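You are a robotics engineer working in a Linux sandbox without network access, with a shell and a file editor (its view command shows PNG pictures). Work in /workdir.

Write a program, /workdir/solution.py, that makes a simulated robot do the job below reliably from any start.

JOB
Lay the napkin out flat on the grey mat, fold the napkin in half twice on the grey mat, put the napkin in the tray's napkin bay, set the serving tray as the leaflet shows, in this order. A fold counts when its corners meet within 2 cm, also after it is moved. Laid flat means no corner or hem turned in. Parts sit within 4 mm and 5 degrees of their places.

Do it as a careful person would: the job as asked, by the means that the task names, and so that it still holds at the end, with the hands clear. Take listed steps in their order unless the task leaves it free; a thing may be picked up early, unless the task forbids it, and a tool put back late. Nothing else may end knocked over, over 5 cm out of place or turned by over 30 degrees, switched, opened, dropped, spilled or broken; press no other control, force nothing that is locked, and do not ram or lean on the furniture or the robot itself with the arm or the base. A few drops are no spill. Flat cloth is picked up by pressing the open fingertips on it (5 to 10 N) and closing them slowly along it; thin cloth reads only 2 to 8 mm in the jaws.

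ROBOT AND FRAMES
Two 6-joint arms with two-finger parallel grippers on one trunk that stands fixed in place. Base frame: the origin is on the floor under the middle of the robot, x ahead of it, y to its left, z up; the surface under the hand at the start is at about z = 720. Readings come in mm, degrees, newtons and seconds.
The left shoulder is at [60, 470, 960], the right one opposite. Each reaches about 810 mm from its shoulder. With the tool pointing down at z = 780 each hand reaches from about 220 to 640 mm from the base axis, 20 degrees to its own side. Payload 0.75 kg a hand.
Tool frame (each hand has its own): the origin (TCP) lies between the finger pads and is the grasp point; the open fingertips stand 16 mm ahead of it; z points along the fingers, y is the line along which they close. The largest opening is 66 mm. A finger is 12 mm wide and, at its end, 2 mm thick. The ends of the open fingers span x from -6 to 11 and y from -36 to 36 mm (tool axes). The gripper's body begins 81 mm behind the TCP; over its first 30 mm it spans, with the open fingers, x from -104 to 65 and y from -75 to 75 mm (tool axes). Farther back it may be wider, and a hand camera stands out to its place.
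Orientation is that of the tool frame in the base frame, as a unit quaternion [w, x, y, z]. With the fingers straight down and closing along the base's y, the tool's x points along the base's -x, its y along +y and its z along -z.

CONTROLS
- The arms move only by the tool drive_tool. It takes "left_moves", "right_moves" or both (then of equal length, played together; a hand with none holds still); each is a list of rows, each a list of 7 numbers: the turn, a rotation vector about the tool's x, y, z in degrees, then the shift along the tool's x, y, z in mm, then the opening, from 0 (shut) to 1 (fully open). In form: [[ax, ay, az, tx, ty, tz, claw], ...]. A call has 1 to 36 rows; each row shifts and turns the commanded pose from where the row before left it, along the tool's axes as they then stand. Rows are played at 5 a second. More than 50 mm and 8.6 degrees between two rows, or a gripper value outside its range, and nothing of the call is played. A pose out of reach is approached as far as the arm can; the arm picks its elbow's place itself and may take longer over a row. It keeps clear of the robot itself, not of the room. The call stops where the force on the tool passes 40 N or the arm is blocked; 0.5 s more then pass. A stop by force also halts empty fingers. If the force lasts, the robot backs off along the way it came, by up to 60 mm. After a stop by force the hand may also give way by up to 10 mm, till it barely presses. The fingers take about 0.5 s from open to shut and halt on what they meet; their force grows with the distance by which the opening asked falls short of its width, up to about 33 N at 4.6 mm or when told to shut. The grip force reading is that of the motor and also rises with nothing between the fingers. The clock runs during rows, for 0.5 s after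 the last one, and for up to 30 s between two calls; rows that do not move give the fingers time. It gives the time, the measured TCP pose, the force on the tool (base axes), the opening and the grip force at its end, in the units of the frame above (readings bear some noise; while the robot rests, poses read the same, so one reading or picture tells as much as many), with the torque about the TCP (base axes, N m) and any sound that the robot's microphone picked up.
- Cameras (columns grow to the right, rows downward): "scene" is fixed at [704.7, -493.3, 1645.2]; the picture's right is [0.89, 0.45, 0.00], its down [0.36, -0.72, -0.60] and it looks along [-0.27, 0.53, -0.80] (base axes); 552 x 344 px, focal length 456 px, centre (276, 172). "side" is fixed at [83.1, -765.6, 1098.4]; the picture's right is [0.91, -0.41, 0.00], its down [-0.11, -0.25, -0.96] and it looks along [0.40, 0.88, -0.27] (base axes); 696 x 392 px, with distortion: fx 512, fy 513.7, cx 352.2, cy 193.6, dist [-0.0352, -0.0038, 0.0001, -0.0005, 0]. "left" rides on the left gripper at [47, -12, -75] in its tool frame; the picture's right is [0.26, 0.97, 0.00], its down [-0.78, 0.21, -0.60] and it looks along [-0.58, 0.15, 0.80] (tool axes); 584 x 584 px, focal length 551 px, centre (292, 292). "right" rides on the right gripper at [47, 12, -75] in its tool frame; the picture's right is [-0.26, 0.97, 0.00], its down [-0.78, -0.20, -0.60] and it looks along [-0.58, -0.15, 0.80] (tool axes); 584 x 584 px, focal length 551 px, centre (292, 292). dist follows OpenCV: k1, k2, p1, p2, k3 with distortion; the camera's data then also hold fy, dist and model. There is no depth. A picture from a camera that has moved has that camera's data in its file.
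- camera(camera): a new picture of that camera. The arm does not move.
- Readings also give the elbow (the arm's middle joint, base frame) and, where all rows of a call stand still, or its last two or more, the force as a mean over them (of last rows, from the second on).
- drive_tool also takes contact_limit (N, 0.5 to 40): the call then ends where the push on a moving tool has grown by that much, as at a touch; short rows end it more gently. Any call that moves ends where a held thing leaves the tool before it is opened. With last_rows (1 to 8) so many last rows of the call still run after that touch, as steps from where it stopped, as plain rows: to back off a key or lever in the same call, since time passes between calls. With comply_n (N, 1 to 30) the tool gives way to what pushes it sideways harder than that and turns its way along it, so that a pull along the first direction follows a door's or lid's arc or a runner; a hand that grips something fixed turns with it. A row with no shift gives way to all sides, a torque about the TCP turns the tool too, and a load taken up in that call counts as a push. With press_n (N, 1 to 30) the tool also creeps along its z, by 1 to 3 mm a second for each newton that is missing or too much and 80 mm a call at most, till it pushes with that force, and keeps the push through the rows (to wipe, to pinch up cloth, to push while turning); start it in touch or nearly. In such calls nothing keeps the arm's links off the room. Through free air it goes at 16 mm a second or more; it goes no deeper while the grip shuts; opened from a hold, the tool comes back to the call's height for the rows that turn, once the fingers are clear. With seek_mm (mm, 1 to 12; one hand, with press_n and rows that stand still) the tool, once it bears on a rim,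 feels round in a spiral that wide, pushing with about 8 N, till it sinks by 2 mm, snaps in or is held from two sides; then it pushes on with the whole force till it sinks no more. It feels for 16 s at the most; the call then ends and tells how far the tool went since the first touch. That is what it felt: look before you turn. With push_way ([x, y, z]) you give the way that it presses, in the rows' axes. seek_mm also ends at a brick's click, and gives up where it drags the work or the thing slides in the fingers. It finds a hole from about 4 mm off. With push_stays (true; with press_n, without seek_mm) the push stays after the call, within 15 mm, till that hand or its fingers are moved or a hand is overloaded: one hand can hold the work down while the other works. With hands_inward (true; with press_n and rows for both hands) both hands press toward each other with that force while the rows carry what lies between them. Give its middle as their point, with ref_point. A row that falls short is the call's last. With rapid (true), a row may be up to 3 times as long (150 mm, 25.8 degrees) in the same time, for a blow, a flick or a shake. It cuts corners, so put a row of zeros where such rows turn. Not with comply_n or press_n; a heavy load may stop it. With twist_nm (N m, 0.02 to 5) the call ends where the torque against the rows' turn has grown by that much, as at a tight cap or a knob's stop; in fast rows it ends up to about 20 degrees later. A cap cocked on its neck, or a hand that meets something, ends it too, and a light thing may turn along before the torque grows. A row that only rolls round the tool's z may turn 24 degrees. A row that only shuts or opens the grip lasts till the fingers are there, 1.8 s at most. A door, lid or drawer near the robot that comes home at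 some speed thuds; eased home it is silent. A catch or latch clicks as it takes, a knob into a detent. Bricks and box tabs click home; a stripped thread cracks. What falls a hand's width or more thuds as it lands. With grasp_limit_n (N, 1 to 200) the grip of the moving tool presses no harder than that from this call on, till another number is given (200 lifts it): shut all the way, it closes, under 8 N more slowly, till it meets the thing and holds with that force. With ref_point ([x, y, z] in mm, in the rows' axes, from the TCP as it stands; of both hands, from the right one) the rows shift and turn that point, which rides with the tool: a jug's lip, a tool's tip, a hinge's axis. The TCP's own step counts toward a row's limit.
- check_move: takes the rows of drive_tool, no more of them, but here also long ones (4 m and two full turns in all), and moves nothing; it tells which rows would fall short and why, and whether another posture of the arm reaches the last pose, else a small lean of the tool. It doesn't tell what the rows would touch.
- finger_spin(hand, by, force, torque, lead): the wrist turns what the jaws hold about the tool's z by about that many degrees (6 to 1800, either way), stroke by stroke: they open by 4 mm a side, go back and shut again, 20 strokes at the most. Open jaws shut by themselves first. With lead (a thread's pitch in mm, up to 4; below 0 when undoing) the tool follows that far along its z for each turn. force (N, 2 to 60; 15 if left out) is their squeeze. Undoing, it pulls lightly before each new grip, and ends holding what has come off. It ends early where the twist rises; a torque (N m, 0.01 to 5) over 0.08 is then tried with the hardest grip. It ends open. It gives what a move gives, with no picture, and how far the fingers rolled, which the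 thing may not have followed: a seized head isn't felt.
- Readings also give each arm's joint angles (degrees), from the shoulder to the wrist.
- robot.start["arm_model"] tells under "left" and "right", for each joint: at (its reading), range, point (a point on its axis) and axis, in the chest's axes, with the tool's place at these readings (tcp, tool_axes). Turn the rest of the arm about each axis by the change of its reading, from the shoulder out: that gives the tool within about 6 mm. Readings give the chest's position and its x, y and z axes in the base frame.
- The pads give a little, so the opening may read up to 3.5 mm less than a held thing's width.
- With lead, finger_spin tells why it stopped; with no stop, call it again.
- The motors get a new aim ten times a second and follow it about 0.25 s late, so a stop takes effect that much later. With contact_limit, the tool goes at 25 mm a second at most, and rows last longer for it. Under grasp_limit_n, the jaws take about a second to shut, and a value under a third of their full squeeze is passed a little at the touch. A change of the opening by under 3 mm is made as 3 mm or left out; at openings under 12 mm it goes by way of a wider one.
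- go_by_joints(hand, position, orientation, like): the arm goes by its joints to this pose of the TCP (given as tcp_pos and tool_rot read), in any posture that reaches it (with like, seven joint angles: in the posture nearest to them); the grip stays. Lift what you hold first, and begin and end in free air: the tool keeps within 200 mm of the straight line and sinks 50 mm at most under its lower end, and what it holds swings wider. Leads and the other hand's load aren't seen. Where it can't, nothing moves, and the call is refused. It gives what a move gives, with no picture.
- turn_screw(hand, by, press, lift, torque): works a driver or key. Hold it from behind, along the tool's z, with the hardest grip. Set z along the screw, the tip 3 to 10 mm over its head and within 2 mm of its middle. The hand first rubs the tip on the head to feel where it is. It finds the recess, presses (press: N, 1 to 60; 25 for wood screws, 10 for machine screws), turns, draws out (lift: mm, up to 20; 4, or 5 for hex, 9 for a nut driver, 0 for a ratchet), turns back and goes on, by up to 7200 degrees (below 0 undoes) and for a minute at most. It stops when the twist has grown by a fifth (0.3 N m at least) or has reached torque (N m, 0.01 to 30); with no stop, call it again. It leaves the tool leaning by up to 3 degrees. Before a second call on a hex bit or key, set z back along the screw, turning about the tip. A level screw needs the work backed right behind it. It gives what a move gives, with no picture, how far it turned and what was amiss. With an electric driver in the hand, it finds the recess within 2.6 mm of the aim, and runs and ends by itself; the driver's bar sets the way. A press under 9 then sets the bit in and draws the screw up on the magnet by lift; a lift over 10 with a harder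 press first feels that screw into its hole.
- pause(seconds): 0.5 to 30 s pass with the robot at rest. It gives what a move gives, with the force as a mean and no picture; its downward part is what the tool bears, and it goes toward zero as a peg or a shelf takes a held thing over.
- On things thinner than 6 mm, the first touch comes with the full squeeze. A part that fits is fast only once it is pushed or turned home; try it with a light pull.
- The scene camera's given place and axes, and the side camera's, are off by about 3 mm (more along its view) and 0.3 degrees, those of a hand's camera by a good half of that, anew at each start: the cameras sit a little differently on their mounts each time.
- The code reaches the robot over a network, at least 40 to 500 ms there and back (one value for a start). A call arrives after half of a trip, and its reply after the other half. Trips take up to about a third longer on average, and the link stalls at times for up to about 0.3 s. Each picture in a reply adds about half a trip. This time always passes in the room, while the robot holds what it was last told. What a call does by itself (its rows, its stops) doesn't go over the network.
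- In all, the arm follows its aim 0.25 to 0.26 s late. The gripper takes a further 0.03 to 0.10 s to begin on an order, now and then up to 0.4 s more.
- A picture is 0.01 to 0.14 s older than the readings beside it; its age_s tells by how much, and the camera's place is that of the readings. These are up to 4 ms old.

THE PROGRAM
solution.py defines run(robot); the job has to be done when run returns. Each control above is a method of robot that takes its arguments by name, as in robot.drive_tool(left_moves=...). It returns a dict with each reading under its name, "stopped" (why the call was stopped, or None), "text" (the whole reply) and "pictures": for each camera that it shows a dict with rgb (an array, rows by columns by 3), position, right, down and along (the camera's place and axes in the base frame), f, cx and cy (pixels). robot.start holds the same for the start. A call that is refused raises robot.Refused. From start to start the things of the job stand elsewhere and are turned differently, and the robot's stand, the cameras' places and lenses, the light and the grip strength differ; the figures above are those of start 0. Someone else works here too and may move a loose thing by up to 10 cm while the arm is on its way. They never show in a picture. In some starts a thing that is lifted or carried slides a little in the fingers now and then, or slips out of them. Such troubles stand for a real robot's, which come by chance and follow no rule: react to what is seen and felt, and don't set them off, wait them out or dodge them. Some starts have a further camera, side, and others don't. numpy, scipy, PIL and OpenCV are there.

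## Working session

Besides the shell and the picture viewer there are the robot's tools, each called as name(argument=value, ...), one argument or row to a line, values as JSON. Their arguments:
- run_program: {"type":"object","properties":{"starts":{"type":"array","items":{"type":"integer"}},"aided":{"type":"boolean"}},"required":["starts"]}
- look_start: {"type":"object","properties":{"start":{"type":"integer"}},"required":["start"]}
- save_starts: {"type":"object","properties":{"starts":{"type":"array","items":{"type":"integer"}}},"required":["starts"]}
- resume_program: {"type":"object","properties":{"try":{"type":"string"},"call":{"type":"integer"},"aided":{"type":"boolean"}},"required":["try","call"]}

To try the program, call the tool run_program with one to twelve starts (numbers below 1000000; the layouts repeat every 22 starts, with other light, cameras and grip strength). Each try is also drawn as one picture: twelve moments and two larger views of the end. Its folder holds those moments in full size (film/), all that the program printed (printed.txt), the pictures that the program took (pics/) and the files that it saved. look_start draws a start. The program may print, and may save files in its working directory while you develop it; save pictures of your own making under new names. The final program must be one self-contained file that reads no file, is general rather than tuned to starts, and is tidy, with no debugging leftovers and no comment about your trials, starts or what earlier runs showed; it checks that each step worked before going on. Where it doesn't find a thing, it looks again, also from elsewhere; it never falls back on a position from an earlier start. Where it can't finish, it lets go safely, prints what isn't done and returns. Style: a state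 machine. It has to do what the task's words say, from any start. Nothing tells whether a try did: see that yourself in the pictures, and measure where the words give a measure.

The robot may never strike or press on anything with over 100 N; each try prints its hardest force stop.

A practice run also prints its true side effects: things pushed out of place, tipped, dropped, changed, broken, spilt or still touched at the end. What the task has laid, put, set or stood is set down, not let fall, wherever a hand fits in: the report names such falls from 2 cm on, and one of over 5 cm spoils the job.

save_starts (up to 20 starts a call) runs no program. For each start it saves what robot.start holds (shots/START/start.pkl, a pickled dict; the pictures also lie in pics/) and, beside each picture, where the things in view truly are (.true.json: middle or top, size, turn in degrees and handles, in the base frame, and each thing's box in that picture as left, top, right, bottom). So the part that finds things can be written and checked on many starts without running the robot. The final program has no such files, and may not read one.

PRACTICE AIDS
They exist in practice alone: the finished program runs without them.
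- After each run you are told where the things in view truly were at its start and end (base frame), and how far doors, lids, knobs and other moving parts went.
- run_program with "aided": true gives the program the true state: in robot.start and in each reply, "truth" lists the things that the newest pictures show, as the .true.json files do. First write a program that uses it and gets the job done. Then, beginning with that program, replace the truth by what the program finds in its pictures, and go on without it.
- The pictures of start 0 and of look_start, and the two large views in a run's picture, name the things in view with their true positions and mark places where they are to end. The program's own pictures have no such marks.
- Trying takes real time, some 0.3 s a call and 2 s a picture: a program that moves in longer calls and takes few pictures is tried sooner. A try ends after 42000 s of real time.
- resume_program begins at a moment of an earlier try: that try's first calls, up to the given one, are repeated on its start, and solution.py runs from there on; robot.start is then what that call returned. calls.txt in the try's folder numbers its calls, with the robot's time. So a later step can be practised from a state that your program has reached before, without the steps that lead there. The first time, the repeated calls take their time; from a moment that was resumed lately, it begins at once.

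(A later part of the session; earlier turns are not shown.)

```bash
cd /workdir && cat src/f_cloth.py
```

```text
# ------------------------------------------------------ handling the napkin

CLOTH = TABLE + 1       # where the fingertips meet flat cloth


class NapkinSteps:
    """The states that take the napkin from a heap to the tray's bay. Each returns the next one."""

    def look_down(self, spot, height=500.0, level=CLOTH, beyond=-np.inf, wide=False):
        """See the lying napkin from above: all of it that lies to the left of beyond."""
        arm, spot, views = self.left, at(spot, TABLE), []
        spots = [spot + heading(arm.azimuth(spot) + side) * 100 for side in (-90, 90)] if wide else [spot]
        while len(views) < len(spots):
            self.body.go(arm, arm.overlooking(spots[len(views)], height), speed=230)
            _D.tag = 'down'  #D
            views.append(self.body.view(arm))
            if len(views) == len(spots):
                napkin = Lying(views, level)
                hidden = napkin.hidden[napkin.hidden[:, 1] > beyond]
                if len(hidden) > 4 and len(views) < 6:
                    spots.append(at(hidden[np.argmax(norm(hidden[:, None] - spots).min(1))], TABLE))
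        self.napkin_place = napkin.frame.middle
        nap('   seen', False); log('   views', len(views), 'share', round(napkin.share, 2), 'size', napkin.frame.size, 'yaw', round(napkin.frame.yaw, 1), 'at', napkin.frame.middle[:2])  #D
        return napkin

    def look_round(self, arm, grip, level, distance):
        """See the lower end of the hanging napkin from three sides."""
        target = at(grip, level)
        stops = {angle: arm.sighting(target - heading(arm.azimuth(target) + angle) * distance, target)
                 for angle in range(-80, 81, 5)}
        stops = {angle: stop for angle, stop in stops.items() if stop and (90 if level > 1000 else 240) < stop[0][0] < 560}
        if not stops:
            raise Trouble("the hanging napkin cannot be looked at")
        least, most = min(stops) + 40, max(stops) - 40
        middle = np.clip(0, least, most) if least < most else (least + most) / 2
        views = []
        for angle in (middle - 40, middle, middle + 40):
            self.body.go(arm, stops[min(stops, key=lambda other: abs(other - angle))], speed=240)
            _D.tag = 'round!'  #D
            views.append(self.body.view(arm))
        hanging = Hanging(views, grip)
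        nap('   hang', False); log('   grip', grip, 'tip', hanging.tip, hanging.sure)  #D
        return hanging

    def rest(self, arm):
        return arm.aim((260, 300 * arm.side, 1050), 30, opening=JAW)

    def find_napkin(self):
        """Look for the napkin all over the table."""
        views = []
        for arm, ys in ((self.right, (-250, -50)), (self.left, (100, 350, 620))):
            self.body.go_both([self.rest(self.left)], [self.rest(self.right)], speed=230)
            for y in ys:
                self.body.go(arm, arm.overlooking(np.array([430, y, TABLE]), 500), speed=230)
                views.append(self.body.view(arm))
        self.napkin_place = Lying(views, TABLE + 15).frame.middle
        return "lift_napkin"

    def lift_napkin(self):
        """Pinch the napkin where it sticks out farthest, which is at a corner or near one."""
        body, left = self.body, self.left
        self.visits.clear()
        body.go(self.right, self.rest(self.right), speed=230)
        napkin = self.look_down(self.napkin_place, 420, BAY_FLOOR + 3)
        middle = napkin.points.mean(0)
        spots = napkin.points[napkin.depth(napkin.points) > (16 if self.tray.margin(middle) > 0 else 28)]
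        awkward = ((self.bay.margin(spots) < 32) & (self.tray.margin(spots) > -40) | (spots[:, 0] < 250)
                   | (norm((spots - left.shoulder)[:, :2]) > 650) | (norm(spots - self.missed) < 40))
        scores = (norm(spots - middle) if self.wanted is None else -norm(spots - self.wanted)) - 1000 * awkward
        spot = spots[scores.argmax()]
        if napkin.share > 0.6:
            # Held a little beside a corner, the napkin hangs with its side corners apart.
            spot = spots[np.argmax(scores - 1000 * (norm(spots - spot) < 25))]
        floor = BAY_FLOOR if self.bay.margin(spot) > 0 else TRAY_TOP if self.tray.margin(spot) > 0 else TABLE
        spot = self.missed = at(spot, floor + 1)
        body.pinch(left, spot, left.standing(spot, left.handy(spot, bearing(spot - middle), 50)), 40 if floor > TABLE else 58, within=5)
        self.missed, self.wanted = np.zeros(3), None
        body.go(left, left.aim(at(spot, TABLE + 120), 15), left.aim(at(middle, TABLE + 450), 60))
        self.napkin_place = np.array([360.0, 100.0, TABLE])
        return "take_hem"

    def hands(self):
        """The hand that holds the napkin, and the other one."""
        for arm in self.body.arms:
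            if arm.holds:
                return arm, self.body.other(arm)
        raise Trouble("the napkin slipped from the hand")

    def hang_up(self, holder, taker):
        """Hold the napkin so that its tip hangs before the other hand's camera, and see it there."""
        high = np.array([320.0, 130.0 * holder.side, 1400.0 if holder is self.left else 1560.0])
        self.body.move({holder: [holder.aim(high, 80)], taker: [self.rest(taker)]})
        for _ in range(2):
            try:
                hanging = self.look_round(taker, holder.place, 1100, 340)
                rise = min(1100 - hanging.tip[2], 1570 - high[2])
                if abs(rise) < 50 and hanging.sure:
                    return hanging
            except Trouble:
                rise = -150
            high = high + rise * UP
            self.body.go(holder, holder.aim(high, 80))
        return self.look_round(taker, holder.place, 1110, 340)

    def pass_tip(self):
        """Let the napkin hang from one hand, and take its lowest tip, a corner, with the other."""
        body, (holder, taker) = self.body, self.hands()
        hanging, side = self.hang_up(holder, taker), holder.side
        spot = hanging.tip + np.clip(hanging.section(15)[0] - hanging.tip, -8, 15) * [0.7, 0.7, 1]
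        half = hanging.section(27)[1]
        R = min((taker.nearest_attitude(spot - 25 * UP, 155, roll) for roll in (0, -30, 30, -55, 55)),
                key=lambda axes: max(abs(axes[:, 1] @ half), 12))
        log('   half', half, 'across', round(abs(R[:, 1] @ half)))  #D
        self.close_on(taker, spot - R[:, 2] * 3, R, R[:, 2] * 60 + 10 * UP)
        length, low, high = holder.place[2] - taker.place[2], taker.place, np.array([340.0, 40.0 * side, 1410.0])
        body.move({holder: [holder.aim(low + length * np.array([0, 0.65 * side, 0.4]), 60),
                            holder.aim(high + length * np.array([0, 0.6 * side, -0.55]), 50)],
                   taker: [taker.aim(low + [0, -20 * side, 40], 110), taker.aim(high, 90)]})
        body.grip(holder, JAW)
        body.go(holder, holder.aim(holder.place + [-30, 100 * side, -60], 50))
        return "take_hem"

    def close_on(self, arm, grip, R, way):
        """Come along a way to hanging cloth and close on it."""
        lean, roll, side = arm.stance(grip, R)
        before = (grip - way, R if arm.reaches(grip - way, R) else arm.nearest_attitude(grip - way, lean, roll, side), JAW)
        self.body.go(arm, before)
        _D.tag = 'near!'; self.body.view(arm)  #D
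        self.body.go(arm, (grip - unit(way) * 6, R, JAW), speed=120)
        self.body.settle(arm, grip, within=3)
        _D.tag = 'at!'; self.body.view(arm)  #D
        self.body.grip(arm, 0, 2)
        show(arm, '   closed')  #D
        if not arm.holds:
            self.body.go(arm, before)
            raise Trouble("the fingers missed the hanging napkin")

    def take_hem(self):
        """With one corner in the left hand, take a hem close to the opposite corner, where it hangs singly."""
        left, right = self.left, self.right
        if self.hands()[0] is right:
            return "pass_tip"
        self.body.go(left, left.aim((340, 40, 1460), 90))
        try:
            hanging = self.look_round(right, left.place, 980, 290)
        except Trouble:
            return "pass_tip"
        if left.place[2] - hanging.tip[2] < 1.17 * NAPKIN:
            return "pass_tip"
        middle, half = hanging.section(48)
        options = []
        for hem in (middle + half, middle - half):
            for off in range(-40, 41, 10):
                for lean in (115, 100, 85, 70):
                    yaw = bearing(middle - hem) + off
                    R = facing(yaw, lean)
                    grip = hanging.tip + (hem - hanging.tip) * 0.5 + R[:, 2] * 4
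                    if right.reaches(grip, R) and right.reaches(grip - R[:, 2] * 70, R):
                        awkward = max(0, abs(wrap(yaw - right.azimuth(grip) - 10)) - 30)
                        options.append((abs(off) + 0.5 * (115 - lean) + 0.6 * awkward, grip, R))
        if not options:
            raise Trouble("no hem of the hanging napkin is within reach")
        _, grip, R = min(options, key=lambda option: option[0])
        log('   section', middle, half, 'grip', grip, 'yaw', round(bearing(R[:, 2])))  #D
        self.close_on(right, grip, R, R[:, 2] * 70)
        return "lay_double"

    def lay_double(self):
        """Lay the napkin down doubled on a slant, which leaves a neighbour of the right hand's corner bare."""
        body, left, right = self.body, self.left, self.right
        chord = min(norm(left.place - right.place), 456)
        radius = 765 + np.clip(0.75 * (self.mat.middle[1] - 520), -120, 0)
        low = np.array([330.0, 20.0, 1020.0])
        lefts = [left.aim(low + (chord - 15) * unit([0.1, 0.4, 0.9]), 80),
                 left.aim(low + [0, 40, 10] + (chord - 15) * unit([0.2, 0.9, 0.5]), 50, -50)]
        rights = [right.rolled(low, 130, -80), right.rolled(low + [0, 40, 10], 110, -90)]
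        for azimuth, height, slack in ((72, 315, 8), (68.5, 265, 8), (61, 140, 8), (57, 45, 36)):
            way = heading(azimuth)
            lefts.append(left.aim(at(right.shoulder + way * (radius + chord - slack), TABLE + height), 0, azimuth - 180))
            rights.append(right.rolled(at(right.shoulder + way * radius, TABLE + max(height, 180)), 70, -90))
        body.go_both(lefts[:3], rights[:3], speed=170)
        body.wait(0.5)
        nap('hung')  #D
        body.go_both(lefts[3:], rights[3:], speed=130)
        if not left.holds or not right.holds:
            raise Trouble("the napkin slipped from a hand")
        self.bare_side = bearing(left.tips - right.tips) + 118
        body.grip(left, JAW, 2)
        body.go(left, left.aim(left.place + [0, 30, 120]))
        return "take_neighbour"

    def take_neighbour(self):
        body, left, right = self.body, self.left, self.right
        napkin = self.look_down(right.tips + heading(self.bare_side - 63) * 240, 400, beyond=np.inf)
        corner, hems, cut = napkin.corner(self.bare_side)
        held, free = sorted(hems, key=lambda hem: -hem @ unit(right.tips - corner))
        log('   corner', corner, 'cut', round(cut), 'apart', round(norm(corner - right.tips)), 'held', round(bearing(held)), round(bearing(right.tips - corner)))  #D
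        spot = corner + free * 33 + held * 14
        if (cut > 26.5 or not 0.55 < norm(corner - right.tips) / NAPKIN < 1.1 or self.tray.margin(spot) > -32
                or held @ unit(at(right.tips - corner, 0)) < 0.9):
            self.wanted = corner + heading(self.bare_side - 30) * 150
            raise Trouble("no neighbouring corner lies bare")
        try:
            body.pinch(left, spot, left.standing(spot, bearing(held)), 40, within=4)
        except Trouble:
            spot = spot + free * 8 + held * 6
            body.pinch(left, spot, left.standing(spot, bearing(held)), 50, within=4)
        body.go(left, left.aim(left.place + 80 * UP + 20 * held, 0, bearing(held)), speed=120)
        return "lay_flat"

    def lay_flat(self):
        """Hold the napkin up by two neighbouring corners and draw it down toward the robot."""
        body, left, right = self.body, self.left, self.right
        far, near = right.within_reach(min(645, self.mat.middle[0] + 150), 768), right.within_reach(312, 686)
        back = unit(at(far - near, 0))
        across = np.cross(UP, back)

        def pair(p, lean, roll, drop=0.0):
            return left.aim(p + across * 335 - drop * UP, 0, bearing(-across)), right.rolled(p, lean, roll)

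        high = pair(far + 400 * UP, 70, -165)
        body.go_both([left.aim((520, 450, 1080), 0, -100), high[0]], [right.rolled((500, 120, 1100), 70, -130), high[1]], speed=170)
        body.wait(1.5)
        nap('curtain')  #D
        body.go_both(*zip(pair(far - back * 22 + 370 * UP, 70, -165), pair((far + near) / 2 + 200 * UP, 60, -160),
                          pair(near + back * 52 + 72 * UP, 48, -150, 15), pair(near + 42 * UP, 40, -150, 2)), speed=150)
        nap('laid')  #D
        if not left.holds or not right.holds:
            raise Trouble("the napkin slipped from a hand")
        body.grip(right, 30, 2)
        body.go(right, (right.place - right.pose[1][:, 2] * 90 - back * 20, None, None))
        body.smooth_out(left, back * 14)
        body.go(right, self.rest(right), speed=230)
        self.napkin_place = near + (back + across) * NAPKIN / 2
        return "spread"

    def clearance(self, outline):
        """How far an outline keeps inside the mat and off the tray."""
        return np.minimum(self.mat.margin(outline), -self.tray.margin(outline)).min(-1)

    def pressable(self, spots):
        return (self.tray.margin(spots) < -45) & (norm((spots - self.left.shoulder)[..., :2]) < 640) & (spots[..., 0] > 235)

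    def shift(self, napkin, size, cost):
        """Slide the napkin by that spot and way which bring it to the frame of least cost; it turns as it trails the fingers."""
        frame = napkin.frame
        spots = napkin.points[np.abs(napkin.depth(napkin.points) - 32) < CELL]
        spots = spots[self.pressable(spots)]
        if not len(spots):
            raise Trouble("the napkin cannot be slid from where it lies")
        spots = spots[np.unique(bearing(spots - frame.middle) // 9, return_index=True)[1], None, None]
        lever, lead = norm(spots - frame.middle), bearing(spots - frame.middle)
        skew, run = np.arange(-56.0, 57, 4)[:, None], np.arange(20.0, 330, 8)
        trail = lever + frame.size @ frame.size / 12 / lever
        turned = skew - 2 * np.degrees(np.arctan(np.tan(np.radians(skew) / 2) * np.exp(-run / trail)))
        goals = spots + heading(lead + skew) * run[:, None]
        ends = Frame(goals - heading(lead + turned) * lever[..., None], frame.yaw + turned, size)
        costs = cost(ends) + 0.02 * run + 0.006 * skew ** 2 + 1e4 * ~self.pressable(goals)
        best = np.unravel_index(costs.argmin(), costs.shape)
        log('   shift', spots[best[0], 0, 0], goals[best], 'skew', skew[best[1]], 'to', ends.middle[best], round(ends.yaw[best]))  #D
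        self.body.slide(self.left, spots[best[0], 0, 0], goals[best], turned[best])
< truncated lines 264-301 >
...e("the napkin does not lie open")
            if self.clearance(napkin.outline) < 6:
                self.shift(napkin, (NAPKIN, NAPKIN), self.flat_cost)
                continue
            corners, hems, cuts = napkin.corners()
            lacks = NAPKIN - norm(corners - np.roll(corners, 1, 0))
            short, long = sorted(corners[2:] - corners[:2], key=norm)
            log('   sides', NAPKIN - lacks, 'cuts', np.round(cuts), 'diagonals', round(norm(short)), round(norm(long)))  #D
            open_wide, worst = napkin.share > 0.94 and lacks.max() < 12, cuts.argmax()
            if cuts.max() < 13 and norm(long) - norm(short) > 10 and stretches < 2:
                # Ripples shorten one diagonal; they are drawn out from both of its ends.
                stretches, way = stretches + 1, unit(short) * 50
                self.pull(napkin, way)
                self.pull(napkin, -way, moved=way)
            elif open_wide and cuts.max() < 13:
                self.flat = napkin
                return "hand_over_hem"
            elif open_wide and ears[worst] < 4:
                ears[worst] += 1
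                out = -unit(hems[worst].sum(0))
                log('   ear', worst, ears[worst])  #D
                if ears[worst] % 2:
                    self.body.wipe(self.left, corners[worst] - out * (2 * cuts[worst] + 20), out)
                else:
                    self.turn_out(corners[worst], out, cuts[worst])
            elif tugs < 3 and not open_wide:
                tugs, worst = tugs + 1, np.argmax(cuts + np.maximum(lacks, np.roll(lacks, -1)).clip(0))
                self.pull(napkin, unit(napkin.frame.middle - corners[worst]) * 80)
            else:
                break
        raise Trouble("the napkin does not lie flat")

    def pinch_middle(self, spot, across, R):
        """Pinch the napkin close by a spot on its middle line, which has a red stripe on one side and a light one on the other."""
        body, left = self.body, self.left
        body.go(left, (spot - R[:, 2] * TIP + 50 * UP, R, JAW), speed=180)
        _D.tag = 'line!'  #D
        red = red_stripe(body.view(left), spot + UP, across)
        self.red_side = self.red_side or np.sign(red)
        off = wrap(red - self.red_side * CHECK / 4, CHECK)
        log('   line off', round(off, 1))  #D
        body.pinch(left, spot + across * off, R, 40, within=1.5)
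        nap('pinched')  #D

    def hand_over_hem(self):
        """Pinch the middle of the right hem and give it, doubled, to the right hand."""
        body, left, right, corners = self.body, self.left, self.right, self.flat.corners()[0]
        hem = corners[:2].mean(0)
        crease = self.crease = unit(corners[2:].mean(0) - hem)
        yaw, spot, self.red_side = bearing(crease), hem + crease * 14, None
        self.pinch_middle(spot, np.cross(crease, UP), left.standing(spot, yaw - 180, 15))
        high = V('high', 100, 130)
        meeting = next(p for p in spot - np.outer(range(4, 500, 2), crease) if norm((p - right.shoulder)[:2]) < 742 + (high - 100) * 0.35)
        raised, R = at(meeting, TABLE + high), left.pose[1]
        grip, level, _ = right.pointing(raised - 22 * UP, yaw, 66)
        body.go_both([left.poised(at(spot, TABLE + high), R), left.poised(raised, facing(yaw - 180, 42))],
                     [(grip - level[:, 2] * gap, level, JAW) for gap in (150, 100)], speed=110)
        body.settle(left, raised - left.pose[1][:, 2] * TIP, tries=1)
        nap('offered')  #D
        self.close_on(right, left.tips - 20 * UP - level[:, 2] * 3, level, level[:, 2] * 85)
        body.grip(left, 40, 2)
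        body.go(left, (left.place + crease * 40 + 60 * UP, None, JAW))
        return "pinch_hem"

    def pinch_hem(self):
        """Pinch the middle of the left hem too."""
        right = self.right
        napkin = self.look_down(right.tips + self.crease * 250, beyond=right.tips[1] + 220)
        far, near = (napkin.corner(bearing(self.crease) + angle)[0] for angle in (-40, 40))
        along, spot = unit(far - near), (far + near) / 2
        crease = np.cross(UP, along)
        log('   corners', far, near, round(norm(far - near)))  #D
        if abs(norm(far - near) - NAPKIN) > 80:
            raise Trouble("the left hem does not lie open")
        hem = napkin.outline[np.abs((napkin.outline - spot) @ along) < 18]
        spot = spot + crease * (np.percentile((hem - spot) @ crease, 85) - 16)
        self.pinch_middle(spot, along, self.left.standing(spot, bearing(crease)))
        return "fold_first"

    def fold_first(self):
        """Lift the napkin by the line between the hands and draw it down taut, so that the halves lie on each other."""
        body, left, right = self.body, self.left, self.right
        far, near = right.within_reach(575, 762), right.within_reach(338, 712)
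        way, span, rise = unit(near - far), NAPKIN - 55, 10
        crease = np.cross(way, UP)
        R = turn(0, 0, wrap(bearing(crease) - bearing(left.pose[1][:, 1]) + 90, 180)) @ left.pose[1]

        def pair(share, height):
            grip = at(far + (near - far) * share, TABLE + height)
            lean = np.interp(height, (34, 56, 80), (50, 60, 72))
            ahead = span + TIP * np.sin(np.radians(lean))
            return left.poised(grip + crease * ahead + rise * UP, R), right.pointing(grip, bearing(crease), lean)

        level = right.tips + unit(at(left.tips - right.tips, 0)) * span + rise * UP
        body.go(left, left.poised(level, left.pose[1]), speed=130)
        body.go_both([left.poised(at(level, TABLE + 205 + rise), left.pose[1]), pair(0.0, 205)[0]],
                     [right.pointing(at(right.place, TABLE + 205), bearing(self.crease), 72), pair(0.0, 205)[1]], speed=130)
        body.wait(1.0)
        nap('hang'); log('   span', round(norm(left.tips - right.tips)), round(span), left.force, right.force, left.width, right.width)  #D
        body.go_both(*zip(*[pair(*key) for key in ((0.05, 165), (0.25, 140), (0.55, 110), (0.8, 70), (1.0, 36))]), speed=100)
        nap('laid')  #D
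        if not left.holds or not right.holds:
            raise Trouble("the napkin slipped from a hand")
        body.grip(right, 30, 2)
        body.go(right, (right.place - right.pose[1][:, 2] * 70 + 30 * UP, right.pose[1], None), speed=150)
        body.go(right, self.rest(right), speed=230)
        nap('free')  #D
        body.go(left, left.poised(at(left.tips + way * 20, TABLE + 16), left.pose[1]), speed=80)
        body.let_go(left, way * 15)
        self.napkin_place, self.napkin_yaw = near + crease * NAPKIN / 2 - way * NAPKIN / 4, bearing(-way)
        return "settle_strip"

    def look_at_folded(self, size):
        """See the folded napkin, whose frame has its x axis pointing away from the last fold, and check its size."""
        napkin = self.look_down(self.napkin_place, 480, wide=size[1] > 300)
        frame = napkin.align(self.napkin_yaw)
        self.napkin_yaw = frame.yaw
        if np.abs(frame.size - size).max() > 40:
            raise Trouble("the fold is not straight")
        return napkin

    def strip_room(self, frame):
        """How much room is to spare, at the tightest place, for folding the strip where it lies."""
        shoulder = at(self.left.shoulder, TABLE)
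        return np.min([self.clearance(frame.outline) - 6, -self.tray.margin(frame.place(45, -NAPKIN / 2)) - 62,
                       568 - norm(frame.place(45, -NAPKIN / 2 - 150) - shoulder),
                       625 - norm(frame.place(45, NAPKIN / 2 + 120) - shoulder), frame.place(-NAPKIN / 4, 150)[..., 0] - 310], 0)

    def settle_strip(self):
        """Slide the folded strip wholly onto the mat, to where the hand can fold it."""
        for _ in range(5):
            self.strip = self.look_at_folded((NAPKIN / 2, NAPKIN))
            log('   room', round(self.strip_room(self.strip.frame)))  #D
            if self.strip_room(self.strip.frame) > 0:
                return "take_end"
            self.shift(self.strip, (NAPKIN / 2, NAPKIN), lambda frame: -2 * np.minimum(self.strip_room(frame), 22))
        raise Trouble("the folded strip cannot be brought onto the mat")

    def take_end(self):
        """Raise an arch in the strip's right end and close on both layers of it."""
        body, left, corners = self.body, self.left, self.strip.corners()[0]
        way = unit(corners[2:].sum(0) - corners[:2].sum(0))
        side = np.cross(way, UP)
        rel('start', way)  #D
        end = corners[:2].mean(0) + side * 42
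        R = left.standing(end + way * 26, bearing(way))
        self.level = body.arch(left, end + way * 26, R)
        body.go(left, (left.place + 55 * UP - way * 25 + side * 12, R, JAW))
        _D.tag = 'arch!'  #D
        mouth = arch_mouth(body.view(left), at(end + side * 8, TABLE), way) + side * 2.5
        body.scoop(left, at(mouth, self.level + 1.5), way, 10)
        body.check_grip(left, 1.75, -way * 25)
        self.fold = mouth, way, (corners[2:].mean(0) - mouth) @ way
        return "fold_second"

    def fold_second(self):
        """Carry the strip's right end over onto its left one."""
        body, left, (mouth, way, length) = self.body, self.left, self.fold
        keys = (75, 75, 20), (190, 175, 0), (250, 135, -15), (314, 68, -30), (length - V('short', 6), 18, -34)
        body.go(left, *[left.poised(at(mouth + way * run, TABLE + height), facing(bearing(way) - 90, 0, pitch))
                        for run, height, pitch in keys], speed=100)
        nap('laid2'); rel('laid', way); log('   tips', (left.tips - mouth) @ way - length, length)  #D
        body.let_go(left, way * 25)
        self.napkin_place, self.napkin_yaw = self.strip.frame.middle + way * NAPKIN / 4, bearing(way)
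        self.flaps = 0
        return "check_square"

    def look_at_square(self, level):
        """See the twice folded napkin from three sides; returns its frame and its heights on a grid from its inmost corner."""
        left, views = self.left, []
        out = heading(left.azimuth(self.napkin_place))
        for back, aside in ((60, -60), (160, 0), (60, 60)):
            eyes = [self.napkin_place + 350 * UP - out * (back + more) + np.cross(UP, out) * aside for more in range(0, 300, 20)]
            stops = filter(None, (left.sighting(eye, self.napkin_place, bearing(out)) for eye in eyes))
            self.body.go(left, next(stops, None) or left.overlooking(self.napkin_place, 400), speed=230)
            _D.tag = 'stereo'  #D
            views.append(self.body.view(left))
        self.square = Lying(views, level + 5)
        frame = self.square.align(self.napkin_yaw)
        self.napkin_place, self.napkin_yaw = frame.middle, frame.yaw
        steps = np.arange(0, NAPKIN / 2, CELL)
        nap('square', False); rel('end', heading(frame.yaw)); log('   frame', frame.middle, frame.size, round(frame.yaw))  #D
        return frame, relief(views, frame.place(steps - frame.size[0] / 2, frame.size[1] / 2 - steps[:, None], level))

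    def check_square(self):
        """Check that the halves lie flat on each other; the corner that was not held may lie turned back on top."""
        frame, heights = self.look_at_square(TABLE)
        steps = np.arange(len(heights)) * CELL
        rise = (heights - np.minimum.accumulate(np.where(steps > 24, heights, np.inf), 1))[:, steps < 110]
        raised = (rise.max(1) > 7) & (steps < 168)
        row = np.flatnonzero(~raised & (steps >= 90))[0] - 13
        if steps[row] > 64 and self.flaps < 3:
            crest = rise[row].argmax()
            edge = np.flatnonzero(rise[row, :crest] < rise[row, crest] / 2)[-1]
            self.flap = steps[edge], steps[row], heights[row, crest] - rise[row, crest]
            log('   flap', np.array(self.flap), heights[row, 10:55].astype(int).tolist())  #D
            return "open_flap"
        log('   inside', np.percentile(heights[15:-8, 25:-8], (50, 90, 98)))  #D
        return "stow"

    def open_flap(self):
        """Take the turned corner by its hem and lay it out."""
        body, left, frame, (u, v, base) = self.body, self.left, self.square.frame, self.flap
        self.flaps += 1

        def place(u, v, height):
            return frame.place(u - frame.size[0] / 2, frame.size[1] / 2 - v, TABLE + height)

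        body.nip(left, place(u + 11, v - 3, base + 3), facing(frame.yaw - 72, 0, 6), 44)
        far = np.hypot(u - 12, v) + 14
        keys = (88, 100, 60, 30, 0), (far - 45, 68, 85, 48, -8), (far - 15, 36, 58, 70, -28), (far, V('ve', 26), 16, 88, -42)
        body.go(left, *[left.poised(place(u, v, height), facing(frame.yaw - 90 + yaw, 0, pitch)) for u, v, height, yaw, pitch in keys], speed=100)
        nap('laid3')  #D
        body.let_go(left, heading(frame.yaw + 90) * 25)
        return "check_square"

    def stow(self):
        """Take the folded napkin by its fold and draw it over the tray's rim into the bay, as far as the hand reaches."""
        body, left, frame, bay = self.body, self.left, self.square.frame, self.bay
        edge, way = frame.place(-frame.size[0] / 2, 0, self.level), heading(frame.yaw)
        how = V('how', 0, 1); log('   how', how)  #D
        if how == 0:
            body.scoop(left, edge + UP, way, 14)
        elif how == 1:
            body.nip(left, edge + way * 14 + 3 * UP, left.standing(edge, frame.yaw - 90), 50)
        else:
            body.pinch(left, edge + way * 16, left.standing(edge, frame.yaw - 90), 56, 2, within=4)
        body.check_grip(left)
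        nap('pinched3'); rel('pinched', way)  #D
        ys = np.arange(min(bay.own(edge)[1] - 60, 250), -91, -5)
        last = ys[norm((bay.place(0, ys) - left.shoulder)[:, :2]) < 672][-1]
        stops = [left.poised(at(edge - way * 10, TABLE + 55), facing(frame.yaw - 90, 0, 30 if how == 0 else 15))]
        stops += [left.poised(bay.place(0, y, TABLE + height), facing(bay.yaw, 0, 25))
                  for y, height in ((ys[0], 62), (135, 68), ((135 + last) / 2, 58), (last, 24))]
        body.go(left, *stops, speed=90)
        nap('in')  #D
        body.let_go(left)
        self.napkin_place, self.napkin_yaw, self.nudges = bay.place(0, last + 85), bay.yaw + 90, 0
        return "check_bay"

    def check_bay(self):
        """Slide the napkin until it lies wholly in the bay."""
        body, bay = self.body, self.bay
        frame, heights = self.look_at_square(BAY_FLOOR)
        log('   bay margin', round(bay.margin(self.square.outline).min()), bay.own(frame.middle), round(frame.yaw - 90 - bay.yaw), np.percentile(heights[15:-8, 25:-8], (50, 90, 98)))  #D
        if bay.margin(self.square.outline).min() > 3 or self.nudges > 3:
            return "find_parts"
        way = bay.middle - frame.middle
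        spot = frame.middle + unit(way) * 52 + (BAY_FLOOR + 2 - TABLE) * UP
        arm, self.nudges = self.nearest_arm(spot + way), self.nudges + 1
        body.go(body.other(arm), self.rest(body.other(arm)), speed=230)
        body.slide(arm, spot, spot + way)
        body.go(arm, self.rest(arm), speed=230)
        return "check_bay"
```

```bash
cd /workdir && sed -n 328,412p src/a_core.py; sed -n 262,303p src/f_cloth.py
```

```text
FINGER_SHAPES = ([[0, 118], [135, 105], [132, 195], [0, 435]],
                 [[445, 245], [472, 192], [584, 255], [584, 584], [505, 584]])


class View:
    """A picture with its camera; a hand camera's place follows the arm's calibration."""

    def __init__(self, name, picture, arm=None):
        self.name, self.arm, self.rgb = name, arm, np.asarray(picture["rgb"])
        self.focal = np.array([picture["f"], picture.get("fy", picture["f"])])
        self.centre = np.array([picture["cx"], picture["cy"]])
        self.bulge = np.array(picture.get("dist", [0.0, 0.0]))[:2]
        u, _, v = np.linalg.svd(np.array([picture["right"], picture["down"], picture["along"]]).T)
        self.given = (np.array(picture["position"], float), u @ v)
        self.joints = arm.joints if arm else None
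        self.width = arm.width if arm else None
        self.locate()

    def located(self, offsets, mount):
        p, R = self.given
        shift, change = self.arm.error(self.joints, offsets)
        return shift + change @ (p + R @ mount[3:]), change @ R @ turn(mount[:3])

    def locate(self):
        self.eye, self.axes = self.located(self.arm.offsets, self.arm.mount) if self.arm else self.given

    def project(self, points):
        """Pixel indices of points; those behind the camera land far outside."""
        c = (np.asarray(points, float) - self.eye) @ self.axes
        x = np.where(c[..., 2:] > 1, c[..., :2] / np.maximum(c[..., 2:], 1), 50.0)
        r2 = np.minimum((x ** 2).sum(-1, keepdims=True), 1.5)
        return x * (1 + self.bulge[0] * r2 + self.bulge[1] * r2 ** 2) * self.focal + self.centre - 0.5

    def own_rays(self, pixels):
        x = seen = (np.asarray(pixels, float) + 0.5 - self.centre) / self.focal
        for _ in range(4):
            r2 = (x ** 2).sum(-1, keepdims=True)
            x = seen / (1 + self.bulge[0] * r2 + self.bulge[1] * r2 ** 2)
        return unit(np.concatenate([x, np.ones_like(x[..., :1])], -1))

    def on_level(self, pixels, z):
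        rays = self.own_rays(pixels) @ self.axes.T
        return self.eye + rays * ((z - self.eye[2]) / np.minimum(rays[..., 2:], -1e-3))

    def shows(self, image, points):
        """What an image of this view holds at a grid of points; NaN where they are not seen."""
        image = image.astype(np.float32)
        image[self.free() == 0] = np.nan
        return cv2.remap(image, self.project(points).astype(np.float32), None, cv2.INTER_LINEAR,
                         borderValue=(np.nan,) * 3)

    def free(self):
        """The part of the picture that the open fingers leave free."""
        mask = np.ones(self.rgb.shape[:2], np.uint8)
        if self.arm:
            for shape in FINGER_SHAPES:
                cv2.fillPoly(mask, [np.array(shape)], 0)
            mask = cv2.erode(mask if self.name == "left" else mask[:, ::-1].copy(), np.ones((11, 11), np.uint8))
        return mask


# ------------------------------------------------------------------ motion

class Body:
    """Both arms and the cameras, moved in true poses."""

    ROW_MM, ROW_DEGREES, ROWS = 46.0, 7.9, 36

    def __init__(self, robot):
        self.robot = robot
        self.left, self.right = Arm("left", robot.start), Arm("right", robot.start)
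        self.arms = (self.left, self.right)

    def other(self, arm):
        return self.right if arm is self.left else self.left

    def take(self, reply):
        for arm in self.arms:
            arm.read(reply)
        return reply

    def view(self, camera):
        arm = camera if isinstance(camera, Arm) else None
        name = arm.name if arm else camera
        return View(name, self.robot.camera(camera=name)["pictures"][name], arm)
        log('   shift', spots[best[0], 0, 0], goals[best], 'skew', skew[best[1]], 'to', ends.middle[best], round(ends.yaw[best]))  #D
        self.body.slide(self.left, spots[best[0], 0, 0], goals[best], turned[best])
        self.napkin_place, self.napkin_yaw = ends.middle[best], ends.yaw[best]

    def pull(self, napkin, way, moved=0.0):
        """Slide the napkin straight that way by its leading edge."""
        way, middle = at(way, 0), napkin.points.mean(0) + moved
        spots = napkin.points[napkin.depth(napkin.points) > 30] + moved
        spots = spots[self.pressable(spots) & self.pressable(spots + way)]
        if not len(spots):
            raise Trouble("the napkin cannot be slid from where it lies")
        spot = spots[np.argmax((spots - middle) @ way - 2 * norm(np.cross(spots - middle, way)))]
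        log('   pull', spot, way)  #D
        self.body.slide(self.left, spot, spot + way)
        self.napkin_place = napkin.frame.middle + moved + way

    def flat_cost(self, frame):
        """The open napkin should lie clear on the mat, and close to the right arm."""
        return 0.07 * norm(frame.middle - self.right.shoulder) - np.minimum(self.clearance(frame.outline), 24) \
            + np.maximum(240 - frame.corners[..., 0].min(-1), 0)

    def turn_out(self, corner, out, cut):
        """Lift a corner that lies tucked under, and set it down tip first."""
        body, left = self.body, self.left
        spot = corner - out * (2 * cut + 14)
        R = left.standing(spot, left.handy(spot, bearing(out)))
        body.pinch(left, spot, R, 50, within=4)
        body.go(left, left.poised(spot + out * 20 + 45 * UP, turn(np.cross(out, UP) * 25) @ R), speed=100)
        nap('ear'); pic(body, left, 'ear')  #D
        body.go(left, left.poised(spot + out * 12 + 24 * UP, R), speed=100)
        body.smooth_out(left, -out * 20)

    def spread(self):
        """Slide the napkin onto the mat and work out its ripples and turned corners."""
        tugs = stretches = 0
        ears = np.zeros(4, int)
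        for _ in range(16):
            napkin = self.look_down(self.napkin_place, wide=True)
            if napkin.share < (0.84 if tugs else 0.7):
                raise Trouble("the napkin does not lie open")
            if self.clearance(napkin.outline) < 6:
                self.shift(napkin, (NAPKIN, NAPKIN), self.flat_cost)
```

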